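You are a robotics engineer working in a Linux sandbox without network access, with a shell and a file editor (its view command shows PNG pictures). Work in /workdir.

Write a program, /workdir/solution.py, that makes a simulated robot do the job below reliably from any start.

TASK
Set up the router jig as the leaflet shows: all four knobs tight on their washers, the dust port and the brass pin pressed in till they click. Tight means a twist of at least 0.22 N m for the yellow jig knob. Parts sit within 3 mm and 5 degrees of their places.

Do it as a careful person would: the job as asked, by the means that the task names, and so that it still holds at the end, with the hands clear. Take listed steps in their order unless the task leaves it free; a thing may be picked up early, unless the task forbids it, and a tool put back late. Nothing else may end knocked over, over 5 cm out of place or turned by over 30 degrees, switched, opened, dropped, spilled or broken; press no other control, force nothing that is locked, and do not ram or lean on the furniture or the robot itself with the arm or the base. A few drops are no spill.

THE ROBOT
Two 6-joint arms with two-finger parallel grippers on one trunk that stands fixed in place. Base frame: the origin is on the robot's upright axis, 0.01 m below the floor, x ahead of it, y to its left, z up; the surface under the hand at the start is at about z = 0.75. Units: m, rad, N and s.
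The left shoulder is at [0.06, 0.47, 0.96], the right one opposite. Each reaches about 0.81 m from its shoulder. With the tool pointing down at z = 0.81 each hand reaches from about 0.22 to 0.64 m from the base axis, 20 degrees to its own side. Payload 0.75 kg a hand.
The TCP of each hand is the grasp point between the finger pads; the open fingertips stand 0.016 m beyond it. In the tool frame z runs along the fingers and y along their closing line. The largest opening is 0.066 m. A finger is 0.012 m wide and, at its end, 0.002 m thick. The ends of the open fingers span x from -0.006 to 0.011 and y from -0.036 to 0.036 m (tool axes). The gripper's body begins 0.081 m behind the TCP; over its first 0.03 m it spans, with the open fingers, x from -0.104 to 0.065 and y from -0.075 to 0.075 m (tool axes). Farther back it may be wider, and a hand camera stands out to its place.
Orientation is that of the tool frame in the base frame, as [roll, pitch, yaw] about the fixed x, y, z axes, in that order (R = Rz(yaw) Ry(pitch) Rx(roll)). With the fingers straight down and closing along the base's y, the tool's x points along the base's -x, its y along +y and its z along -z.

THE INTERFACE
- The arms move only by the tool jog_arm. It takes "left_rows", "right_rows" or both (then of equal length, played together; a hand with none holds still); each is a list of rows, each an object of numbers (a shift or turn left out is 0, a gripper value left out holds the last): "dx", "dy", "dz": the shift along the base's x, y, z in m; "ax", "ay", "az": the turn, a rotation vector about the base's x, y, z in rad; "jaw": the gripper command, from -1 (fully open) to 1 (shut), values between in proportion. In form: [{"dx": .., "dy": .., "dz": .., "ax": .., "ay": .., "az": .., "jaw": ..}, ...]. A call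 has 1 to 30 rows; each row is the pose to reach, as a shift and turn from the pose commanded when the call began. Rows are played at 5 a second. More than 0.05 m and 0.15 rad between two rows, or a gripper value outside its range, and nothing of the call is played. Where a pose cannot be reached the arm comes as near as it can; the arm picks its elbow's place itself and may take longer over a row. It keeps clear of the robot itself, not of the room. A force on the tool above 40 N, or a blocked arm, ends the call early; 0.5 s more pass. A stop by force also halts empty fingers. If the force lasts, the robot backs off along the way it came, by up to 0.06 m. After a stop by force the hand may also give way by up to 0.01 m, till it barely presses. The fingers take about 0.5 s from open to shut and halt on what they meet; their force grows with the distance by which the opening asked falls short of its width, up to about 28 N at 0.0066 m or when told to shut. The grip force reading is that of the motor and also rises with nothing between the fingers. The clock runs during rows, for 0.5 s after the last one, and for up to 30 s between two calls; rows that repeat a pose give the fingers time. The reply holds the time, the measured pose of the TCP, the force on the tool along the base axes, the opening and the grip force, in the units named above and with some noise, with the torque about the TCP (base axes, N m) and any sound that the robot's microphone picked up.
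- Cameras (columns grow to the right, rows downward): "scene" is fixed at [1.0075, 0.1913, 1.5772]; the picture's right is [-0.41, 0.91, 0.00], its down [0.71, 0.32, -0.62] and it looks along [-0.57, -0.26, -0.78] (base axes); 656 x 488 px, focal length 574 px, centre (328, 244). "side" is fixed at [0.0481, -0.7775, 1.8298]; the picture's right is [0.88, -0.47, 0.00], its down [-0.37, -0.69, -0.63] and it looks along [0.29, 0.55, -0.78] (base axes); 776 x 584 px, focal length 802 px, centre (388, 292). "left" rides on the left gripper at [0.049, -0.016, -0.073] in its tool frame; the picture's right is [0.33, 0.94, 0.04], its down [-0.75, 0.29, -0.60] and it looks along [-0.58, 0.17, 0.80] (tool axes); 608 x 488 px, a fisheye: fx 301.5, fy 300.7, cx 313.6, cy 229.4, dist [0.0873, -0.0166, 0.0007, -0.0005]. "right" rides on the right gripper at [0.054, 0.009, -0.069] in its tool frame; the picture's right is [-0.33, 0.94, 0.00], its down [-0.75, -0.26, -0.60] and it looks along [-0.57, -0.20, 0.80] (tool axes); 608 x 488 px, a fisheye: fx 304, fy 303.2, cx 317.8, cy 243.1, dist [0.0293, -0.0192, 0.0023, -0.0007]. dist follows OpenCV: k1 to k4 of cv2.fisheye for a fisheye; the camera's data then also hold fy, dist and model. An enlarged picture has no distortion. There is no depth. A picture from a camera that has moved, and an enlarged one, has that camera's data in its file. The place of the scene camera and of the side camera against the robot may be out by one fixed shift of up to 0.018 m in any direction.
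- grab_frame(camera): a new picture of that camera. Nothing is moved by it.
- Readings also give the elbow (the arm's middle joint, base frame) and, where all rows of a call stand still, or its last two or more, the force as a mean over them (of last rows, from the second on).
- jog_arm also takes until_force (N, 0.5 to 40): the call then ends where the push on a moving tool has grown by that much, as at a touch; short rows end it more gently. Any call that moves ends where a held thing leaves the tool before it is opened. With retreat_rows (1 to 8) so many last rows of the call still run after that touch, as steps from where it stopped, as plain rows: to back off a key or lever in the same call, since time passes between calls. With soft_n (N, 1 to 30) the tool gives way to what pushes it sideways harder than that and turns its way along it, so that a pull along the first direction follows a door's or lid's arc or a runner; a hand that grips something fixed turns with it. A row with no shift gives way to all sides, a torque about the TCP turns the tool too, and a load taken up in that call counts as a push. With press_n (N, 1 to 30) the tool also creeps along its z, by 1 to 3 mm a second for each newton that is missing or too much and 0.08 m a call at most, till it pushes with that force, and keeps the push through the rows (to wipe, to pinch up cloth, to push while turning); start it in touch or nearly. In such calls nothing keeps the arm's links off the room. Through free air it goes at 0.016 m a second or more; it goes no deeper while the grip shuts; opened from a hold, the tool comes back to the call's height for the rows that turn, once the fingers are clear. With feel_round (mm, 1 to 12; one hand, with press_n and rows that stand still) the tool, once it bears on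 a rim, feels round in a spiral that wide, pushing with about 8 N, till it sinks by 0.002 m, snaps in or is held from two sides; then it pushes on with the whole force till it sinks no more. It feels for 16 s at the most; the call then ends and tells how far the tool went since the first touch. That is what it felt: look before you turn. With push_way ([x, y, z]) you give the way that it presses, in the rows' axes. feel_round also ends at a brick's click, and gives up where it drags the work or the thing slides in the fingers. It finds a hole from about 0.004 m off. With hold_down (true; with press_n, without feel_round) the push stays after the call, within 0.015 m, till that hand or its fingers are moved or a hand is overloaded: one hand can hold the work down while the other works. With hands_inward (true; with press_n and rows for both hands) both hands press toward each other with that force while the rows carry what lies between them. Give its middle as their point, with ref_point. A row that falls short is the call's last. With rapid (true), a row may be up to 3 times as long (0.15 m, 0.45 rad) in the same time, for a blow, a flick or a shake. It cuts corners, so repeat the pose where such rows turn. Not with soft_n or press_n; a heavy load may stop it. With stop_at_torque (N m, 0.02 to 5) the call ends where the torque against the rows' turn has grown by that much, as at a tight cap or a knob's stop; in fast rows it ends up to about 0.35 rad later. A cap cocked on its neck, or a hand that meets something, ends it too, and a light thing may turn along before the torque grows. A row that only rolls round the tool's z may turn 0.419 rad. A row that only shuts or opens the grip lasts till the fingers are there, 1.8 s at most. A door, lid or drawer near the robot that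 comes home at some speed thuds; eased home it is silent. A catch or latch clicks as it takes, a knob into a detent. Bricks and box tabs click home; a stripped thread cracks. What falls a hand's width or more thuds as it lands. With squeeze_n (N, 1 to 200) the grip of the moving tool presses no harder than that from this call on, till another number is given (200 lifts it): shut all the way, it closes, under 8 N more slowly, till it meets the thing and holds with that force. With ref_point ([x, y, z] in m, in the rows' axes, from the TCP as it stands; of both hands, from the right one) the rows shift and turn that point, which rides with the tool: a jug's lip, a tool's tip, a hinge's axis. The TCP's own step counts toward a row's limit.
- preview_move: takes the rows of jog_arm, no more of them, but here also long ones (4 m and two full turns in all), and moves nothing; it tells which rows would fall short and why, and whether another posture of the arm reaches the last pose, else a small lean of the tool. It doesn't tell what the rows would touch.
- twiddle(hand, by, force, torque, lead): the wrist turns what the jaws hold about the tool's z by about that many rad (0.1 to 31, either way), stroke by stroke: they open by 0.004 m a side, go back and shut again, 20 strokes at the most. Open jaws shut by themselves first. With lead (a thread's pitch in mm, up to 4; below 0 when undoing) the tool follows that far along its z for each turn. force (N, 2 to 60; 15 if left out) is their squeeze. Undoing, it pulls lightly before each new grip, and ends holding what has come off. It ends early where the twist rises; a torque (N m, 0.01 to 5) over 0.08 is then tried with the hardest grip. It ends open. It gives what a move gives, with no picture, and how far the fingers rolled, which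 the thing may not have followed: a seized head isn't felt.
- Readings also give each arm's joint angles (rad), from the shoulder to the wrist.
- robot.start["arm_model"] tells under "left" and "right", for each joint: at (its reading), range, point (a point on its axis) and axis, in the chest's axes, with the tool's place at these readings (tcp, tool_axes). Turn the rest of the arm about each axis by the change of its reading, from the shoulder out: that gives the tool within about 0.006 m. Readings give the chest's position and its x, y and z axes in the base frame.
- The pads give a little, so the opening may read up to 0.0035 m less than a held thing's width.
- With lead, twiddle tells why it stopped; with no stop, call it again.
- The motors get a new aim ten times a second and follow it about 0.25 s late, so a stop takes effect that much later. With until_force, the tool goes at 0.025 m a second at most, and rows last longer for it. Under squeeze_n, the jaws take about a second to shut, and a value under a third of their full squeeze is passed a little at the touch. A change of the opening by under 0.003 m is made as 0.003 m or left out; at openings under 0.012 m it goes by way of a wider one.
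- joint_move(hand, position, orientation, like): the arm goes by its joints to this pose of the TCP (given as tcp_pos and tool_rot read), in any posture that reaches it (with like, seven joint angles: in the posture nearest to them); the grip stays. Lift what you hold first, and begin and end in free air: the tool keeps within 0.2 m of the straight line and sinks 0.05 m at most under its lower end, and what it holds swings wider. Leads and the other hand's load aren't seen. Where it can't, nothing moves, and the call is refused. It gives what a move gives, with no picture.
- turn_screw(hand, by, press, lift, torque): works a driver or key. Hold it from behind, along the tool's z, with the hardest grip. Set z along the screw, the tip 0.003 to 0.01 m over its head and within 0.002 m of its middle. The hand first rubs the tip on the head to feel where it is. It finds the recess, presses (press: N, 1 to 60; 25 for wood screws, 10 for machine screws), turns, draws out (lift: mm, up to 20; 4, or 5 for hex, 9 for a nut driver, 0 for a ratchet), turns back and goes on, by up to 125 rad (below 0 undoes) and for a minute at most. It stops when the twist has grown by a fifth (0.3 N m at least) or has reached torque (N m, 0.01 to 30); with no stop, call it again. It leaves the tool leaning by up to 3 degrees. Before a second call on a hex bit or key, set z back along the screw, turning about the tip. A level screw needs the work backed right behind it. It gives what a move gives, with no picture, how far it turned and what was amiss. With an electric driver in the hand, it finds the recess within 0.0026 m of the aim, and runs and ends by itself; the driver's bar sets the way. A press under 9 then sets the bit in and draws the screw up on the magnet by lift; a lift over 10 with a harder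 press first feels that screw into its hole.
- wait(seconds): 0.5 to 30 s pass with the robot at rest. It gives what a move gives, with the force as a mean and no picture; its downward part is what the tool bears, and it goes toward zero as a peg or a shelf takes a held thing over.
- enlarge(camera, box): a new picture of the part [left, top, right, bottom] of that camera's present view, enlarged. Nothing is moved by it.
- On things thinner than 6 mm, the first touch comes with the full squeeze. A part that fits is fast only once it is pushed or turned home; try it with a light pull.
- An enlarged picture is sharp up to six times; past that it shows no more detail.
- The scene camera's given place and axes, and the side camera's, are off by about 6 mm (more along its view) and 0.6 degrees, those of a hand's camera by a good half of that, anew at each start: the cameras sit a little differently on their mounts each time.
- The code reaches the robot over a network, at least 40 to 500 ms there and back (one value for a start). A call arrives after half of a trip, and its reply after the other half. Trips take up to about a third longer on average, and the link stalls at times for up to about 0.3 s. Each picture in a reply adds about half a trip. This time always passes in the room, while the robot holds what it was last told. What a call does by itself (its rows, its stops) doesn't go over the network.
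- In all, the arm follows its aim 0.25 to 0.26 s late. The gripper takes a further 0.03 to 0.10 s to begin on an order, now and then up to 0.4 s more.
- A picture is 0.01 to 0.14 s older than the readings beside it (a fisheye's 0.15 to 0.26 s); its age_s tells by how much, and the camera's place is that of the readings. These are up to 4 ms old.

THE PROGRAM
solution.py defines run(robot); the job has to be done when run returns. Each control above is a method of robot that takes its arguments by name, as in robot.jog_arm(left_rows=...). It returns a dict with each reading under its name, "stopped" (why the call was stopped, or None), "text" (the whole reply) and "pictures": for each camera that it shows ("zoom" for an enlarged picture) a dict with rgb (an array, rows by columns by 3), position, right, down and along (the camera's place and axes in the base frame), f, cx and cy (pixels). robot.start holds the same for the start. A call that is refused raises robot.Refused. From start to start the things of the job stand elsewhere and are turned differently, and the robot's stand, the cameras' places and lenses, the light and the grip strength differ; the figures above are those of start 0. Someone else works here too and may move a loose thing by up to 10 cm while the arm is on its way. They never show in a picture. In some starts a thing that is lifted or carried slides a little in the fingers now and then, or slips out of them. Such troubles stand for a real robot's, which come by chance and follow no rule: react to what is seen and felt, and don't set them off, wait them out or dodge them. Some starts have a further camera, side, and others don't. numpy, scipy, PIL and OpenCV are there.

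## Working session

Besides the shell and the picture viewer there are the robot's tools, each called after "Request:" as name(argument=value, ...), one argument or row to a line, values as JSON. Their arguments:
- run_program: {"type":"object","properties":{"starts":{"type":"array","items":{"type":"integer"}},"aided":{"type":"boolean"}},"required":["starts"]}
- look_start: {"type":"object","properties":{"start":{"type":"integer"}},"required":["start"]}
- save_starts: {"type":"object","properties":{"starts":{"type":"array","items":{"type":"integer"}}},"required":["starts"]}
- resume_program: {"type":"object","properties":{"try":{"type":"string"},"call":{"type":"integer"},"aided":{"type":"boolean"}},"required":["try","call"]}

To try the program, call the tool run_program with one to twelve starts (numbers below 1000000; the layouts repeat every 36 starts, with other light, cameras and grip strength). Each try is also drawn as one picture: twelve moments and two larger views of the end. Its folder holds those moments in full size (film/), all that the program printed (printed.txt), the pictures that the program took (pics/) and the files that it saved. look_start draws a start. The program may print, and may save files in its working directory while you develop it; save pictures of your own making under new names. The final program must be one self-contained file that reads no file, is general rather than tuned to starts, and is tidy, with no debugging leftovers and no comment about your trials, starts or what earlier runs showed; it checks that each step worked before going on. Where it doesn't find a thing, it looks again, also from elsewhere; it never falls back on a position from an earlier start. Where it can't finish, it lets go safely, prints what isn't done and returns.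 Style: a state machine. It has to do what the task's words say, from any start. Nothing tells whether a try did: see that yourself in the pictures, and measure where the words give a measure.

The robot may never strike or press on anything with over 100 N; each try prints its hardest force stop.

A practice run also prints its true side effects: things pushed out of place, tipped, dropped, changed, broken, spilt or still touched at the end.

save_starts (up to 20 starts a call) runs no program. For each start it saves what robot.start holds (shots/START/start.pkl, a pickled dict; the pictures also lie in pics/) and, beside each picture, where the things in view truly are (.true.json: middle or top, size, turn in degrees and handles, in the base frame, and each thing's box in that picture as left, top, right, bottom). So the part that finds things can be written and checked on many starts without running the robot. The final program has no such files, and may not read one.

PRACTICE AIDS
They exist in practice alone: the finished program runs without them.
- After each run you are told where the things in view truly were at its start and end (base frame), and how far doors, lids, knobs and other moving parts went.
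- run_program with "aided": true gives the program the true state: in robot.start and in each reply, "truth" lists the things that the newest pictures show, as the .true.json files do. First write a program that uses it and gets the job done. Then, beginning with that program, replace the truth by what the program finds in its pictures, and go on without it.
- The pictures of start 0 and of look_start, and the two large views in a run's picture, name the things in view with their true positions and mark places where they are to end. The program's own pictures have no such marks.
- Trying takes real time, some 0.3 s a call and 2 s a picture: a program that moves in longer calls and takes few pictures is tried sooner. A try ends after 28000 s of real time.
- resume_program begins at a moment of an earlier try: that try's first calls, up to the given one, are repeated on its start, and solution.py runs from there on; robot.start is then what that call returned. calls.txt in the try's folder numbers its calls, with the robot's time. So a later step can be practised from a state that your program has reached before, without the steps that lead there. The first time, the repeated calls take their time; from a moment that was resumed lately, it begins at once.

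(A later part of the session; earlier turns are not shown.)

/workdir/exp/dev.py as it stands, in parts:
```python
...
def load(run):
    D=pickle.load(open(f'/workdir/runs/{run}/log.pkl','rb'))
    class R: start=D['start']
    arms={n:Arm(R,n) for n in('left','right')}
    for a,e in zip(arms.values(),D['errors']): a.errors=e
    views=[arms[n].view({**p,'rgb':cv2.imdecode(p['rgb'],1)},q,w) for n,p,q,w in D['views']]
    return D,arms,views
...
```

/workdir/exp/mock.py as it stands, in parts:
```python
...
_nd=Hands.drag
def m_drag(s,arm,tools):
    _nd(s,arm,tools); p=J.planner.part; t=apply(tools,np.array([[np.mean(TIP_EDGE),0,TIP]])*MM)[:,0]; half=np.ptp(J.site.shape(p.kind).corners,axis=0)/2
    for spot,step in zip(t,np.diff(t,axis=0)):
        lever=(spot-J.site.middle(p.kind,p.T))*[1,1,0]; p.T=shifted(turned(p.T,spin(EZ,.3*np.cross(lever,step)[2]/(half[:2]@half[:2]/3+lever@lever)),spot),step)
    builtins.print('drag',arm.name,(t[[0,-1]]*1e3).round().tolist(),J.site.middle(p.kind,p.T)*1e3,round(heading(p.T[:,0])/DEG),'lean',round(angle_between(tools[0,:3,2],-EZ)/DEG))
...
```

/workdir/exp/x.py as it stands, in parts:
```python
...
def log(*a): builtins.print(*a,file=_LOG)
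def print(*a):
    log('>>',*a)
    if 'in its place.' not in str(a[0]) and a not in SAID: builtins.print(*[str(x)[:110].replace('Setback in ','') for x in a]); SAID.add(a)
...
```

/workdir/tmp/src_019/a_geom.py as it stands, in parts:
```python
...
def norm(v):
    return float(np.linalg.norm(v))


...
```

```bash
cd /workdir && cp -r src tmp/src_023; sed -i 's/def m_drag(s,arm,tools)/def m_drag(s,part_,arm,tools)/' exp/mock.py; ls runs/023_start40 | grep -v -E "^see|^state"; grep -v -E "cand|  -> |^   #.* id |trim|offset|push" runs/023_start40/log.txt | cut -c1-230 | head -70
```

```text
calls.txt
film
film.png
log.pkl
log.txt
pics
printed.txt
solution.py
CALIBRATE  call=0 real=0 cpu=0
cal 0.9300380527157613 [550.2  -3.8 777. ] -72.62961590530598 [10, 10] 2 [  3.3   2.1  -2.3  -0.7 -19.9 -65.4  -2.4  -1.6  -0.3   1.4   5.1   0.5] [ -0.6  -1.1   5.9 -13.7 -14.5  -0.9  -2.9  -2.   -2.1   0.4  -1.3   1.9]
board 0.75 [513.3 -25.8 754.2] 96.83379324341688
SEARCH  call=107 real=211 cpu=15
CHOOSE  call=155 real=378 cpu=49
    mover from [550.2  -3.8 -72.6] [((110, 55), [479.0, 41.0, -88.0])] []
PULL brass pin call=155 real=380 cpu=51
   #16 jig sup=0.92/0.80 n=238 d=[ 0.3 -1.1 -1.2] [ 0. -0. -1.]
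    jog173  q6=-0.36 w=7.0 g=27.0 F [19.5, 12.6, 0.1] M [-0.08, 0.14, 0.03] []
    jog180  q6=0.21 w=0.0 g=18.2 F [1.2, 2.4, -0.1] M [-0.04, 0.14, 0.0] ['stopped in row 2 (right hand): the held thing left the tool; the commanded pose is now the measured one']
>> Setback in PULL: the right arm's move ended early: stopped in row 2 (right hand): the held thing left the tool; the commanded pose is now the measured one
RECOVER brass pin call=180 real=423 cpu=51
   #17 jig sup=0.19/0.05 n=299 d=[21.2 -2.4  2.3] [   0.    0. -184.]
   #18 jig sup=0.96/0.91 n=324 d=[0.  0.2 0.1] [-0. -0.  0.]
CHOOSE brass pin call=191 real=444 cpu=52
    plan brass pin seat left 1.9 at [362.6 274.5 760. ] lean 34 open 24
TAKE brass pin call=191 real=444 cpu=53
   #19 brass pin sup=0.84/0.81 n=237 d=[-1.7 -0.6 -1.1] [-8. 18. -3.]
    jog202  q6=0.82 w=11.4 g=26.2 F [1.6, 0.1, 8.1] M [-0.21, 0.05, -0.04] []
   #20 brass pin sup=0.86/0.54 n=167 d=[-0.1  0.1  0. ] [ 3.  1. -2.]
CARRY brass pin call=204 real=467 cpu=53
    dest True [470.7 154.  777. ] lean 55 cam -0.8
   #21 brass pin sup=0.88/0.76 n=163 d=[0.1 0.2 0.1] [-0.  3. -0.]
   #22 jig sup=0.90/0.81 n=346 d=[-0.1 -0.1 -0.6] [-0.  1.  2.]
   #23 brass pin sup=0.91/0.88 n=90 d=[-0.1 -0.4 -0.1] [-3.  0.  1.]
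   #24 brass pin sup=0.89/0.55 n=75 d=[-0.1 -0.5 -0. ] [-15.   8.   0.]
   #25 brass pin sup=0.87/0.77 n=93 d=[ 0.1  0.4 -0. ] [28. -6. -0.]
   #26 brass pin sup=0.90/0.62 n=71 d=[-0.   0.   0.2] [-10.   8.  -1.]
   #27 brass pin sup=0.80/0.55 n=93 d=[ 0.  -0.1  0.1] [-16.   7.   0.]
   #28 brass pin sup=0.93/0.79 n=54 d=[-0.2 -0.4 -0.1] [-7.  7. -1.]
CHECK brass pin call=235 real=534 cpu=54
   #29 jig sup=0.89/0.81 n=358 d=[-0.3 -0.  -0.4] [ 0.  1. -1.]
   #30 inspect True sup=0.91 n=161 [0.1 0.1 7.2] tilt 15
PRESS brass pin call=237 real=538 cpu=55
   #31 jig sup=0.71/0.57 n=239 d=[ 1.1  1.2 -0.3] [-0. -0.  2.]
   #32 inspect True sup=0.81 n=147 [0.2 0.  7.3] tilt 10
    jog253  q6=-0.06 w=5.3 g=0.3 F [2.7, 0.2, 14.8] M [0.07, 0.17, -0.01] ['heard: snap']
CHECK brass pin call=260 real=577 cpu=56
   #33 jig sup=0.69/0.55 n=240 d=[-0.3 -0.2 -0.9] [-1. -0. -1.]
   #34 inspect True sup=0.77 n=92 [ 0.2 -0.1 -0.3] tilt 5
>> The brass pin is in its place.
CHOOSE brass pin call=262 real=581 cpu=57
    plan fence seat left 5.4 at [324.5  79.4 750. ] lean 21 open 43
TAKE fence call=262 real=582 cpu=57
   #35 fence sup=0.88/0.79 n=615 d=[-0.5 -0.2 -0.6] [ 2. -8. -1.]
    jog269  q6=2.71 w=31.2 g=26.8 F [1.3, -2.3, 2.3] M [0.31, 0.15, -0.05] []
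   #36 fence sup=0.71/0.56 n=582 d=[-1.9 -0.1  1.1] [-21.  75.  11.]
CARRY fence call=271 real=597 cpu=58
    dest False [423.  258.4 754.1] lean 21 cam 0.3
CHOOSE fence call=278 real=613 cpu=58
    plan fence seat left 1.0 at [423.9 257.4 754.1] lean 25 open 43
TAKE fence call=278 real=613 cpu=59
   #37 fence sup=0.90/0.82 n=456 d=[-1.2  5.8  8.2] [ 66. -71. -11.]
    jog284  q6=0.91 w=31.2 g=27.3 F [-1.1, 2.0, 3.6] M [0.01, 0.08, 0.01] []
   #38 fence sup=0.93/0.91 n=442 d=[-0.3 -0.8  0.6] [-20.   6.  15.]
CARRY fence call=286 real=625 cpu=59
    dest True [536.7  41.7 777. ] lean 24 cam 0.4
   #39 fence sup=0.82/0.77 n=432 d=[ 0.5 -0.1 -0.2] [  1. -20.  17.]
   #40 jig sup=0.94/0.88 n=193 d=[-0.4 -1.5 -0.7] [ 1.  0. -1.]
   #41 fence sup=0.82/0.75 n=423 d=[0.5 0.3 0.2] [  8. -17.  16.]
   #42 fence sup=0.82/0.72 n=424 d=[ 0.6 -0.4  0.2] [-10. -19.  17.]
   #43 fence sup=0.89/0.84 n=297 d=[ 0.3  0.  -0.4] [  2. -13.  12.]
CHECK fence call=311 real=686 cpu=60
   #44 jig sup=0.95/0.91 n=243 d=[ 0.8  0.2 -0.5] [-0. -0.  2.]
   #45 inspect True sup=0.85 n=319 [ 0.3  0.2 -0.2] tilt 1
>> The fence is in its place.
CHOOSE fence call=313 real=690 cpu=61
    plan dust port seat left 6.3 at [538.6 265.8 769.2] lean 42 open 36
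TAKE dust port call=313 real=690 cpu=61
   #46 dust port sup=0.74/0.72 n=249 d=[ 1.7  1.2 -2.8] [ 11.   5. -10.]
```

View /workdir/runs/023_start40/film.png

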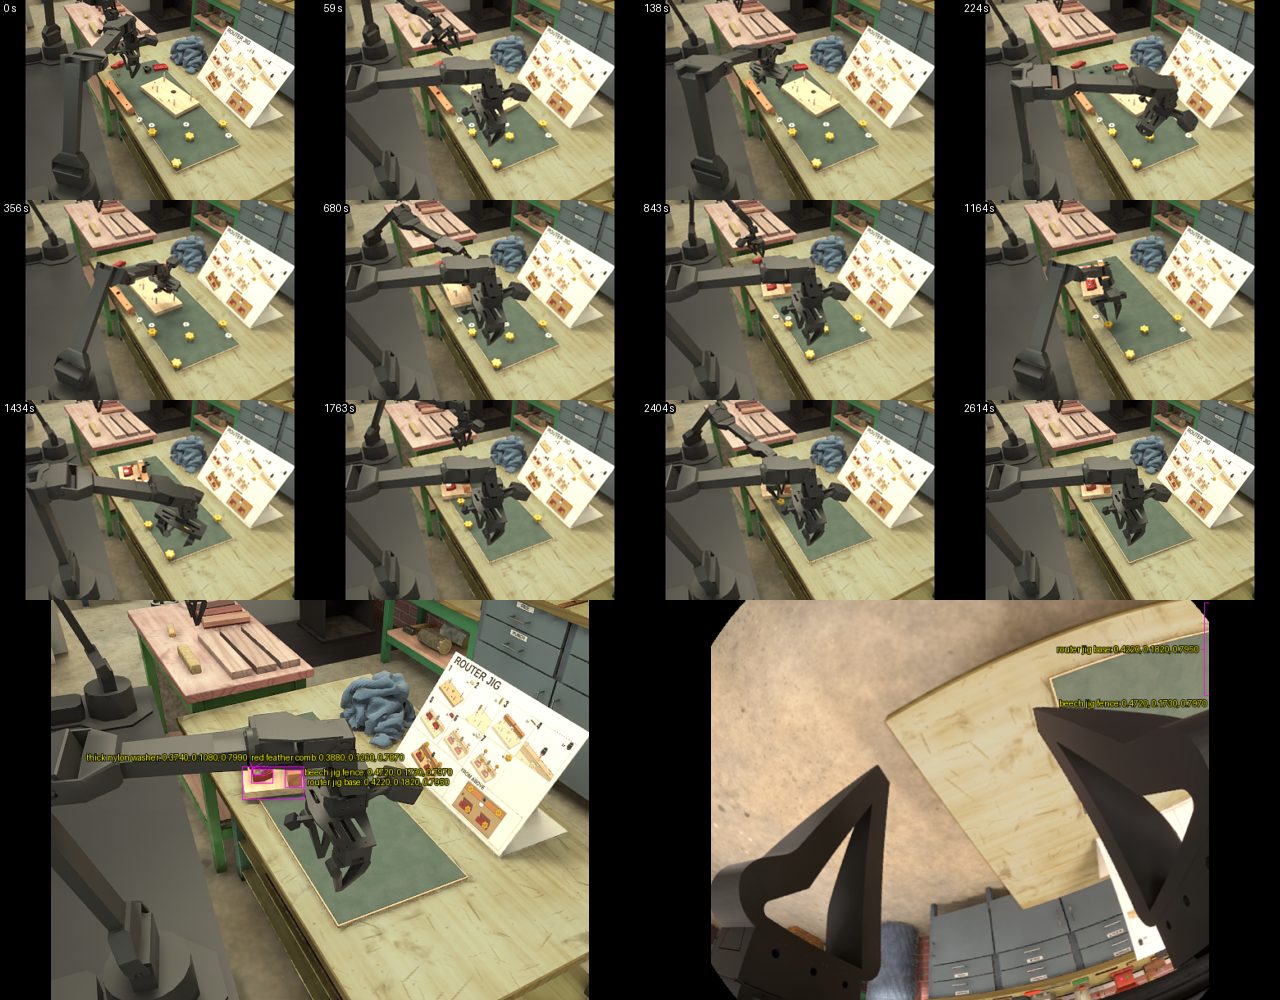

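```bash
cd /workdir && cat src/k_drag.py; grep -n -E -A7 "mover from" runs/023_start40/log.txt | cut -c1-200 | tail -32; cat tmp/c2.py
```

```text
# ---------------------------------------------------------------- planning how to draw the base within reach

EASY_REACH = 0.565
LEEWAY = {PIN: (0, 0.06), FENCE: (0.12, 0), PORT: (0, 0.08), COMB: (0.1, 0), WASHER: (0, 0.06), KNOB: (0, 0)}
GYRATION = 0.11
PULL_STEP = 0.0125


def in_frames(places, points):
    """The points' x and y in each of the level frames given by x, y and yaw."""
    dx, dy = np.moveaxis(points[:, :2] - places[..., None, :2], -1, 0)
    cos, sin = np.cos(places[..., 2:]), np.sin(places[..., 2:])
    return np.stack([cos * dx + sin * dy, cos * dy - sin * dx], -1)


def overhang(site, places, points):
    """How far these points of the base stand out over each of the board's four edges."""
    points = apply(inv(site.board) @ flat(places * [1, 1, 0], places[..., 2]), points)[..., :2]
    return np.concatenate([points, -points], -1).max(-2) - np.tile(site.shape(BOARD).corners.max(0)[:2], 2)


def overreach(site, arms, places, seat):
    """How far a seat lies beyond easy reach, or beyond the board's support, with the base at these places.

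    A leaning hand gains some reach: along the base for the long parts, any way for the round ones."""
    along, around = LEEWAY[seat.kind]
    shoulders = in_frames(places, np.array([arm.chain.shoulder for arm in arms]))
    spot = np.array(seat.spot) * site.unit
    offsets = np.maximum(np.abs(shoulders - spot[:2]) - [along, 0], 0)
    unborne = overhang(site, places, spot[None]).max(-1) + 0.008
    return np.maximum(lengths(offsets).min(-1) - around - EASY_REACH, 0) + 3 * np.maximum(unborne, 0)


def place_of(T):
    return np.array([T[0, 3], T[1, 3], heading(T[:, 0])])


def dragged(places, stud, shifts):
    """Where the base gets to when one of its studs is drawn by a small shift."""
    lever = (spin(EZ, places[..., 2]) @ np.r_[stud, 0])[..., :2]
    across = lever[..., ::-1] * [-1, 1]
    turn = (across * shifts).sum(-1, keepdims=True) / (GYRATION ** 2 + stud @ stud)
    return places + np.concatenate([shifts - turn * across, turn], -1)


@dataclass
class Pull:
    """One pull at a stud: the base's places on the way."""
    seat: Seat
    places: np.ndarray


class Mover:
    """Finds a few pulls at the studs that bring the seats within reach, and the parts that are in the way."""

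    def __init__(self, site, arms, urgent, reaching, fixed):
        self.site, self.arms, self.urgent, self.reaching = site, arms, urgent, reaching
        self.half = site.shape(BASE).corners.max(0)[:2]
        self.start = place_of(site.base)
        self.things = [apply(p.T, site.shape(p.kind).points[::len(site.shape(p.kind).points) // 40 + 1]) for p in site.loose]
        self.things += site.clouds()[:2]
        self.tolls = np.array([1000 if p in fixed else 12 if p.kind is FENCE else 2.5 for p in site.loose] + [1000] * 2)
        self.margins = np.minimum(self.gaps(self.start) - 2 * MM, 0.012)
        self.overhang_limit = np.maximum(self.overhang(self.start) + 3 * MM, 0.008)

    def gaps(self, places):
        return np.stack([(np.abs(in_frames(places, points)) - self.half).max(-1).min(-1) for points in self.things], -1)

    def overhang(self, places):
        return overhang(self.site, places, self.site.shape(BASE).clouds[0][:4])

    def shortfall(self, places):
        return (500 * sum(overreach(self.site, self.reaching, places, seat) for seat in self.urgent)
                + 8 * sum(overreach(self.site, self.arms, places, seat) for seat in self.site.seats if not seat.done))

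    def grips(self, seat, places):
        """The best arm and tool poses for holding this stud through these places; None if there are none."""
        site, relief = self.site, self.site.relief(without=[BASE])
        while seat.under and not seat.under.part:
            seat = Seat(seat.kind, (*seat.spot[:2], seat.under.spot[2]), 0, seat.under.under)
        point = np.add(seat.spot, (0, 0, 4)) * site.unit
        grasps = np.concatenate([pinches(point, spin(EZ, yaw * DEG), np.arange(-50, 51, 10) * DEG) for yaw in range(0, 180, 15)])
        tools = flat(np.c_[places[:, :2], np.full(len(places), site.base[2, 3])], places[:, 2])[:, None] @ grasps
        options, askew = [], (1 - (tools[:, :, :3, 1] @ unit((tools[-1] - tools[0])[:, :3, 3].mean(0))) ** 2).mean(0)
        for arm in self.arms:
            first = tool_costs(arm, tools[0], 0.014, relief, rise=0.015)[0]
            last = tool_costs(arm, tools[-1], 0.014, Relief(0, [PLATFORM]), rise=0.015)[0]
            costs = np.where(np.abs(arm.joints(tools[0]) - arm.joints(tools[-1])).max(1) < 1.5, first + last + 6 * askew, np.inf)
            options.append((costs.min(), arm, tools[:, costs.argmin()]))
        cost, arm, tools = min(options, key=lambda option: option[0])
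        return (arm, tools) if np.isfinite(cost) else None

    def plan(self):
        """The pulls, and the parts that have to go before them."""
        site = self.site
        studs = [s for s in site.seats if s.kind is KNOB and not s.part]
        ways = np.array([level(angle * DEG)[:2] for angle in range(0, 360, 15)]) * PULL_STEP
        shoulders = np.array([arm.chain.shoulder for arm in self.arms])
        beam = [(0.0, [], self.start, np.zeros(len(self.things), bool))]
        best = (self.shortfall(self.start) - 1, [], beam[0][3])
        for _ in range(3):
            spent, histories, starts, hits = (np.array(c) if k != 1 else c for k, c in enumerate(zip(*beam)))
            found = []
            for seat in studs:
                if not histories[0] and not self.grips(seat, starts):
                    continue
                stud, trail = np.array(seat.spot[:2]) * site.unit, [np.repeat(starts[:, None], len(ways), 1)]
                for _ in range(8):
                    trail.append(dragged(trail[-1], stud, ways))
                trail = np.stack(trail, 2)
                hit = np.logical_or.accumulate(self.gaps(trail) < self.margins, axis=2) | hits[:, None, None]
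                held = np.maximum.accumulate(lengths(in_frames(trail, shoulders) - stud), axis=2).min(-1) < 0.7
                fair = held & np.logical_and.accumulate((self.overhang(trail) <= self.overhang_limit).all(-1), axis=2)
                cost = spent[:, None, None] + 1 + 0.012 * seat.spot[2] + 5 * PULL_STEP * np.arange(9)
                total = np.where(fair, cost + hit @ self.tolls + self.shortfall(trail), np.inf)[..., 1:]
                for b, w, n in zip(*np.unravel_index(np.argsort(total, axis=None)[:300], total.shape)):
                    pulls = histories[b] + [Pull(seat, trail[b, w, :n + 2])]
                    found.append((total[b, w, n], cost[b, 0, n + 1], pulls, trail[b, w, n + 1], hit[b, w, n + 1]))
            distinct = {}
            for option in sorted(found, key=lambda option: option[0]):
                if option[0] < 900:
                    distinct.setdefault(tuple(np.round(option[3] / [0.025, 0.025, 0.15])), option)
            options = list(distinct.values())[:24]
            if not options:
                break
            best = min(best, (options[0][0], options[0][2], options[0][4]), key=lambda option: option[0])
            beam = [option[1:] for option in options]
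        return best[1], [part for part, hit in zip(site.loose, best[2]) if hit]

    def swept(self, pulls):
        """The room that the base takes up during these pulls."""
        corners = lattice(*[(-h - 0.015, h + 0.015) for h in self.half], (1,))
        return [apply(flat(place * [1, 1, 0], place[2]), corners) for pull in pulls for place in pull.places]

76-   #16 jig sup=0.92/0.80 n=238 d=[ 0.3 -1.1 -1.2] [ 0. -0. -1.]
77-    trim [-1.1 -2.1 -3.1] [-7.  7. -1.] call 172
78-    jog173  q6=-0.36 w=7.0 g=27.0 F [19.5, 12.6, 0.1] M [-0.08, 0.14, 0.03] []
79-    jog180  q6=0.21 w=0.0 g=18.2 F [1.2, 2.4, -0.1] M [-0.04, 0.14, 0.0] ['stopped in row 2 (right hand): the held thing left the tool; the commanded pose is now the measured one']
80->> Setback in PULL: the right arm's move ended early: stopped in row 2 (right hand): the held thing left the tool; the commanded pose is now the measured one
81-RECOVER brass pin call=180 real=423 cpu=51
--
206:    mover from [486.4  32.5 -80. ] [((-52, -38), [432.0, 115.0, -85.0]), ((-52, -38), [427.0, 161.0, -92.0]), ((110, 55), [418.0, 184.0, -91.0])] []
207-PULL comb call=373 real=808 cpu=66
208-   #60 jig sup=0.89/0.82 n=231 d=[-0.6  0.2 -0.9] [ 1. -0. -1.]
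209-    trim [-0.7  0.4 -0.7] [ 2. -4. -3.] call 378
210-    jog379  q6=1.29 w=7.0 g=27.3 F [-2.4, 2.0, 2.7] M [0.05, -0.07, 0.06] []
211-   #61 jig sup=0.86/0.83 n=315 d=[-3.7 -3.7 -0.3] [  1.   0. -92.]
212-    base now [428.2 112.5 -90.6]
213-CHOOSE comb call=393 real=847 cpu=67
214:    mover from [428.2 112.5 -90.6] [((110, 55), [408.0, 188.0, -79.0])] []
215-PULL comb call=393 real=848 cpu=68
216-   #62 jig sup=0.87/0.83 n=267 d=[ 1.  -0.2 -0.4] [-0. -0. -1.]
217-    trim [-0.3 -0.1  0.1] [ 2. -0. -1.] call 398
218-    jog399  q6=0.78 w=7.0 g=26.6 F [1.2, -0.6, 5.6] M [0.21, 0.05, 0.03] []
219-    jog404  q6=0.90 w=7.0 g=27.3 F [-9.0, 10.3, -4.6] M [0.05, 0.03, -0.03] ['stopped in row 2 (left hand): the force on the tool passed its limit at 40 N (the readings are from after the stop); t
220->> Setback in PULL: the left arm's move ended early: stopped in row 2 (left hand): the force on the tool passed its limit at 40 N (the readings are from after the stop); the commanded pose is now 
221-RECOVER comb call=404 real=873 cpu=69
--
224:    mover from [420.1 143.  -91.1] [((88, -38), [428.0, 189.0, -97.0])] []
225-PULL comb call=410 real=885 cpu=71
226-   #64 jig sup=0.87/0.74 n=236 d=[ 0.8 -0.  -0.4] [ 1. -1.  0.]
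227-    trim [ 1.3 -1.8  0.4] [-8. -8. -2.] call 420
228-    jog421  q6=0.94 w=7.0 g=27.3 F [3.8, -4.7, -0.3] M [0.16, 0.05, -0.01] []
229-   #65 jig sup=0.87/0.82 n=320 d=[ 0.3 -1.7 -0.6] [  1.  -0. -17.]
230-    base now [426.3 182.9 -97.9]
231-CHOOSE comb call=435 real=942 cpu=71
exec(open('/workdir/exp/dev.py').read())
run,a,b=sys.argv[1],int(sys.argv[2]),int(sys.argv[3])
L=pickle.load(open(f'/workdir/runs/{run}/log.pkl','rb'))
st=L['start']
for c in L['calls']:
    if a<=c[0]<=b:
        n=c[1]; ch=Chain(np.add(st["chest position"], st["arm_model"][n]["point"][1]))
        aim=ch.joints(moved(ch.tool(c[2]),c[3])) if c[2] is not None else np.zeros(6)
        print(c[0],n[0],'aim',(aim*1e3).round().astype(int),'aim-q',((aim-c[4])*1e3).round().astype(int),'xyz',(ch.tool(c[4])[:3,3]*1e3).round(1),'aimz',(ch.tool(aim)[2,3]*1e3).round(1),'F',c[5],' '.join(c[9])[:80])
```

```bash
cd /workdir && python3 tmp/c2.py 023_start40 398 406 | cut -c1-170;  python3 tmp/c2.py 023_start40 160 181 | cut -c1-170; cat > tmp/f1.py <<'E'
import pickle,sys,glob,numpy as np,re
for d in sorted(glob.glob(f'/workdir/runs/{sys.argv[1]}_start*')):
    L=pickle.load(open(d+'/log.pkl','rb'))
    st=[(int(m.group(2)),m.group(1)) for m in re.finditer(r'^([A-Z]+ [a-z ]*) call=(\d+)',open(d+'/log.txt').read(),re.M)]
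    out={}
    for c in L['calls']:
        s=[x for x in st if x[0]<c[0]][-1]; f=np.linalg.norm(c[5])
        if f>float(sys.argv[2]) and not s[1].startswith('PRESS'): out[s]=max(out.get(s,(0,0)),(round(f),c[0]))
    print(d[-11:],[(k[1],*v) for k,v in out.items()])
E
python3 tmp/f1.py 023 22
```

```text
398 l aim [ 896  907  896 -235 1073  783] aim-q [ 2 -8  2 -3 -4  8] xyz [477.9  14.3 836.3] aimz 841.0 F [1.4, -2.4, 2.7] 
399 l aim [ 896  907  896 -235 1073  783] aim-q [ 4 -8  2 -3 -4  8] xyz [478.8  15.1 836.3] aimz 841.0 F [1.2, -0.6, 5.6] 
400 l aim [ 878  824  976 -244 1037  804] aim-q [-14 -59  20  -8  -3   8] xyz [475.4  19.1 836.7] aimz 866.3 F [12.1, -18.9, -3.7] 
401 l aim [ 860  783 1056 -256 1008  831] aim-q [-14 -55  12 -12   3   5] xyz [476.2  35.9 836.1] aimz 865.2 F [9.9, -18.7, -2.8] 
402 l aim [ 845  749 1122 -269  986  857] aim-q [-29 -50  26 -21  12   7] xyz [473.6  38.8 843.4] aimz 864.6 F [12.7, -25.8, -1.9] 
403 l aim [ 824  720 1188 -285  968  886] aim-q [-50 -20  26 -32  29  -9] xyz [469.9  42.9 857.9] aimz 860.3 F [13.3, -36.2, 3.1] 
404 l aim [0 0 0 0 0 0] aim-q [ -867  -731 -1194   253  -934  -899] xyz [468.   51.3 852.6] aimz 1759.7 F [-9.0, 10.3, -4.6] stopped in row 2 (left hand): the force on th
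405 l aim [0 0 0 0 0 0] aim-q [ -873  -731 -1178   257  -934  -899] xyz [469.   45.7 858.2] aimz 1759.7 F [-5.3, 6.7, -0.8] 
160 r aim [ 263  482 1123  111 1231 -255] aim-q [ -1  -3 -10   6 -12 -11] xyz [ 583.2 -307.9  992.6] aimz 998.7 F [-10.4, -3.0, -1.8] 
161 r aim [ 555 1048  638  184  953 -339] aim-q [  0 -10   6   1 -12   1] xyz [623.9 -85.  845.8] aimz 851.7 F [-0.7, -0.2, 2.8] 
164 r aim [ 549 1084  682  195  870 -355] aim-q [ -1   5 -25   0   8   3] xyz [624.9 -89.  812.1] aimz 817.3 F [3.1, 2.4, 2.8] 
165 r aim [ 549 1093  665  198  884 -356] aim-q [ -1   7 -42   1  17   0] xyz [623.1 -89.6 806.9] aimz 816.8 F [-14.8, -8.5, 0.6] 
166 r aim [ 549 1093  658  199  892 -359] aim-q [ -1  -1 -28   2  11  -3] xyz [624.  -88.6 808.3] aimz 818.8 F [-15.8, -9.1, 1.5] 
167 r aim [ 549 1093  657  201  892 -362] aim-q [ -1  -8 -13  -3   2   5] xyz [624.3 -86.9 809.1] aimz 819.1 F [-16.1, -9.2, 1.9] 
168 r aim [ 554 1105  684  194  853 -358] aim-q [ 1 -5 -4  2 -4  0] xyz [624.6 -87.4 798.7] aimz 804.5 F [3.1, 1.2, 3.6] 
169 r aim [ 554 1107  670  192  853 -358] aim-q [ -1  -8 -14   4  -2   0] xyz [624.6 -86.6 796.9] aimz 807.9 F [-8.3, -4.8, 2.7] 
170 r aim [ 549 1107  670  200  850 -365] aim-q [ -3  -8 -14   1  -5   0] xyz [624.9 -86.9 797.2] aimz 808.4 F [-13.3, -7.8, 1.8] 
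171 r aim [ 549 1107  670  192  847 -357] aim-q [ -3 -10  -7  -2  -8   3] xyz [626.4 -86.8 798.4] aimz 808.5 F [-14.7, -10.1, 2.1] 
172 r aim [ 549 1058  684  192  861 -357] aim-q [ -1 -56  -2  -2  -1   3] xyz [624.6 -89.3 796.3] aimz 835.5 F [11.1, 6.7, -4.1] 
173 r aim [ 549 1058  684  192  861 -357] aim-q [ -3 -54  -5  -2  -1   3] xyz [623.5 -88.4 796.5] aimz 835.5 F [19.5, 12.6, 0.1] 
174 r aim [ 575 1003  802  168  793 -303] aim-q [ 16 -48  -8  -1   4   9] xyz [617.1 -93.2 797.4] aimz 832.5 F [20.6, 8.4, -0.1] 
175 r aim [ 604  961  889  140  746 -239] aim-q [ 28 -44 -13   6   6   7] xyz [606.5 -93.4 797. ] aimz 831.1 F [19.6, 4.5, -0.2] 
176 r aim [ 636  926  961  109  704 -166] aim-q [ 36 -51   3  16  -6   2] xyz [595.7 -88.6 796.6] aimz 830.0 F [17.8, 3.5, 0.5] 
177 r aim [ 669  890 1035   73  662  -87] aim-q [ 35 -45  -5  17   2   2] xyz [579.  -79.6 797.8] aimz 828.9 F [15.2, 2.0, 0.4] 
178 r aim [ 697  863 1094   29  632    3] aim-q [ 30 -50   7  10  -9   8] xyz [563.2 -70.7 796.3] aimz 827.2 F [17.2, 4.8, 0.7] 
179 r aim [ 722  835 1152  -27  603  105] aim-q [ 33 -48   7   4  -8  12] xyz [552.2 -68.9 797.1] aimz 826.3 F [16.8, 3.9, -0.8] 
180 r aim [0 0 0 0 0 0] aim-q [ -745  -853 -1204    96  -581  -211] xyz [527.8 -52.5 797.8] aimz 1759.7 F [1.2, 2.4, -0.1] stopped in row 2 (right hand): the held thing l
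181 r aim [0 0 0 0 0 0] aim-q [ -745  -853 -1204    91  -581  -206] xyz [527.4 -52.2 797.8] aimz 1759.7 F [-1.9, -1.7, 1.1] 
023_start36 [('PULL comb', 24, 400), ('CARRY washer', 25, 562)]
023_start37 [('CARRY fence', 23, 361), ('PULL comb', 24, 485)]
023_start38 [('CARRY fence', 28, 338), ('TAKE comb', 22, 524), ('TIGHTEN knob', 22, 781)]
023_start40 [('PULL brass pin', 23, 173), ('CARRY fence', 25, 275), ('PULL comb', 39, 403), ('PULL comb', 25, 429)]
023_start43 []
023_start44 [('TAKE brass pin', 24, 215), ('PULL comb', 25, 422), ('CARRY knob', 23, 929)]
023_start45 [('CARRY fence', 22, 286), ('CARRY washer', 26, 630)]
023_start47 [('TAKE fence', 23, 263), ('CARRY fence', 22, 276), ('CARRY washer', 24, 576)]
023_start66 [('PULL comb', 25, 414)]
023_start68 [('CARRY fence', 23, 290), ('PULL comb', 28, 430), ('CARRY comb', 30, 509)]
023_start70 [('CARRY comb', 27, 398)]
023_start71 [('PULL comb', 26, 403)]
```

```bash
cd /workdir && grep -h "^board" runs/023_start*/log.txt; ls runs/023_start40/film; python3 exp/m.py 3 520 runs/023_start40/film/$(ls runs/023_start40/film | sed -n 1p) runs/023_start40/film/$(ls runs/023_start40/film | sed -n 9p) runs/023_start40/see061.jpg runs/023_start40/see063.jpg runs/023_start40/see065.jpg runs/023_start40/see064.jpg; cat src/d_w_find.py
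```

```text
board 0.8 [445.8 -20.6 757.4] -94.35720432105039
board 0.88 [449.7 -16.9 756.3] -86.18020057194326
board 0.83 [481.5  37.7 753.3] -89.08283464656381
board 0.75 [513.3 -25.8 754.2] 96.83379324341688
board 0.82 [487.9 -60.6 747. ] -96.24011267530575
board 0.8 [491.1  40.5 746.7] -89.86565308423586
board 0.68 [426.3  25.2 745.9] -89.75259827216168
board 0.81 [441.5  -3.4 755. ] -91.29442787911755
board 0.87 [455.4 -43.  745.7] -95.07917938792696
board 0.76 [491.3  59.4 742.7] -87.57837507571074
board 0.71 [479.7 -99.7 739. ] -88.35083438712802
board 0.73 [ 432.7 -108.4  740.5] -87.07606895640806
00_0s.png
01_59s.png
02_138s.png
03_224s.png
04_356s.png
05_680s.png
06_843s.png
07_1164s.png
08_1434s.png
09_1763s.png
10_2404s.png
11_2614s.png

# ---------------------------------------------------------------- finding things in pictures

def likeness(kind, rgb):
    """How well each colour suits this kind of thing, from 0 to 1; overexposed colours look paler than they are."""
    red, green, blue = np.moveaxis(np.log(np.asarray(rgb, np.float32) + 10), -1, 0)
    features = np.stack([red - green, green - blue, (red + green + blue) / 3], -1)
    low, high = np.array([*kind.tint[:2], np.log(np.add(kind.tint[2], 10))], np.float32).T
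    low = np.where((np.asarray(rgb) > 245) & [True, True, False], np.minimum(low, low * np.float32([0, 0.5, 1])), low)
    excess = np.maximum(np.maximum(low - features, features - high), 0) / np.float32([0.06, 0.09, 0.2])
    return np.exp(-0.5 * (excess ** 2).sum(-1))


def tint_match(kind, shape, T, view, hiding):
    points = apply(T, shape.inner)
    points = points[view.sees(points) & ~hiding.hide(view.eye, points)]
    return float(likeness(kind, view.colours(points)).mean()) if len(points) else 0.0


def overhead(view, centre, half, cell):
    """The view redrawn as a plan of the level of the centre, and the mask of what it shows."""
    ticks = np.arange(-round(half / cell), round(half / cell) + 1) * cell
    x, y = np.meshgrid(ticks, -ticks)
    points = centre + np.stack([x, y, 0 * x], -1)
    blur = max(0.5, round(0.8 * cell * view.f / norm(centre - view.eye)) / 2)
    cx, cy = (view.eye - points[0, 0])[:2] * [1, -1] / cell + 0.5
    picture = dict(rgb=sample(view.smooth(blur), view.project(points)), f=(view.eye - centre)[2] / cell, cx=cx, cy=cy)
    return View(picture, pose(view.eye, spin(EX, np.pi))), view.sees(points.reshape(-1, 3)).reshape(x.shape)


def candidates(kind, shape, view, centre, half, lies, count, odds=()):
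    """The likeliest poses of a thing within half of the centre, with their scores.

    The odds are bodies with the weight of the places that they cover in the picture; later ones cover earlier ones."""
    radius = norm(np.ptp(shape.corners, axis=0)[:2]) / 2
    cell = max(1.5 * MM, radius / 30)
    plan, shown = overhead(view, centre + EZ * np.ptp(shape.inner[:, 2]) * 0.7, half + radius + 0.04, cell)
    edges = oriented_edges(plan, 1, faint=0.07) * cv2.erode(shown.astype(np.uint8), np.ones((3, 3)))
    tint = np.ones(shown.shape, np.float32)
    for cloud, weight in odds:
        cv2.fillConvexPoly(tint, cv2.convexHull(plan.project(cloud).clip(-2e4, 2e4).astype(np.int32)), weight)
    tint *= likeness(kind, plan.rgb) * shown
    reach = round(half / cell)

    def gather(layers, pixels, weights):
        spots = np.clip(np.rint(pixels).astype(int), reach, len(shown) - reach - 1)
        return sum(layer[v - reach:v + reach + 1, u - reach:u + reach + 1] * np.float32(weight)
                   for layer, (u, v), weight in zip(layers, spots, weights / weights.sum()))

    poses, scores = [], []
    for lie in lies:
        sides = kind.sides if abs(lie[2, 2]) > 0.99 else 1
        yaws = np.linspace(0, 2 * np.pi / sides, int(2 * np.pi / sides * radius / (2.5 * cell)) + 1, endpoint=False)
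        for T in lying(shape, spin(EZ, yaws) @ lie, centre):
            points, directions, weights = shape.outline(T, plan, 2.5)
            world, inner = apply(T, points), apply(T, shape.inner[::len(shape.inner) // 20 + 1])
            pixels, normals = plan.project(world), plan.normals(world, directions @ T[:3, :3].T)
            ways = np.rint(np.arctan2(normals[:, 1], normals[:, 0]) / np.pi * len(edges)).astype(int) % len(edges)
            outlined = [gather([edges[k] for k in ways[q]], pixels[q], weights[q]) for q in quarters_of(pixels)]
            filled = gather([tint] * len(inner), plan.project(inner), np.ones(len(inner)))
            poses.append(T)
            scores.append((np.min(outlined, axis=0) + np.mean(outlined, axis=0)) / 2 * filled ** 2)
    best, which = np.max(scores, axis=0), np.argmax(scores, axis=0)
    apart = 2 * round(0.7 * radius / cell) + 1
    peaks = np.where(best >= cv2.dilate(best, np.ones((apart, apart))), best, 0)
    rows, columns = np.unravel_index(np.argsort(-peaks, axis=None)[:count], peaks.shape)
    return [(peaks[v, u], shifted(poses[which[v, u]], np.array([u - reach, reach - v, 0]) * cell))
            for v, u in zip(rows, columns) if peaks[v, u] > 0]


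def find_base(views, centre, scale):
    """The base's pose by the view that shows it best, and how well it shows."""
    shape, fits = shape_of(BASE, scale), []
    found = [(*c, view) for view in views for c in candidates(BASE, shape, view, centre, 0.3, BASE.lies, 2)]
    for _, T, view in sorted(found, key=lambda c: -c[0])[:4]:
        for guess in (T, T @ flat((0, 0, 0), np.pi)):
            fit = locate(shape, [guess], view, doubt(0.02, 0.1), 0.02, tries=2)
            fits.append(refine(shape, fit.T, [view], doubt(0.02, 0.1), 12))
    return max(fits, key=lambda fit: fit.support * min(fit.points / 150, 1), default=Fit(np.eye(4)))


def find_board(views, base, scale, hiding):
    """The pose of the board that the base stands on."""
    shape, cell, half = shape_of(BOARD, scale), 0.008, 0.8
    centre = base[:3, 3] - EZ * BASE_HEIGHT * shape.unit
    plans = [overhead(view, centre, half, cell) for view in views]
    votes = sum((likeness(BOARD, plan.rgb) - 0.5) * shown for plan, shown in plans)
    votes = (votes / np.maximum(sum(shown for _, shown in plans), 1)).astype(np.float32)
    x, y = np.meshgrid(*[np.arange(-64, 65) * cell] * 2)
    size, middle, guesses = shape.corners.max(0), len(votes) // 2, []
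    for yaw in np.arange(0, 180, 2) * DEG:
        along, across = x * np.cos(yaw) - y * np.sin(yaw), x * np.sin(yaw) + y * np.cos(yaw)
        outside = np.maximum(np.abs(along) - size[0], np.abs(across) - size[1])
        scores = cv2.filter2D(votes, -1, (-np.sign(outside) * (np.abs(outside) < 0.04)).astype(np.float32))
        near = scores[middle - 35:middle + 36, middle - 35:middle + 36]
        v, u = np.unravel_index(near.argmax(), near.shape)
        guesses.append((near.max(), flat(centre + np.array([u - 35, 35 - v, 0]) * cell, yaw)))
    T = max(guesses, key=lambda guess: guess[0])[1]
    prior = doubt([0.02, 0.02, 0.2 * MM], [0.0005, 0.0005, 0.05])
    fits = [refine(shape, T @ flat((0, 0, 0), turn), views, prior, 12, hiding) for turn in (0, np.pi)]
    return max(fits, key=lambda fit: fit.support)
```

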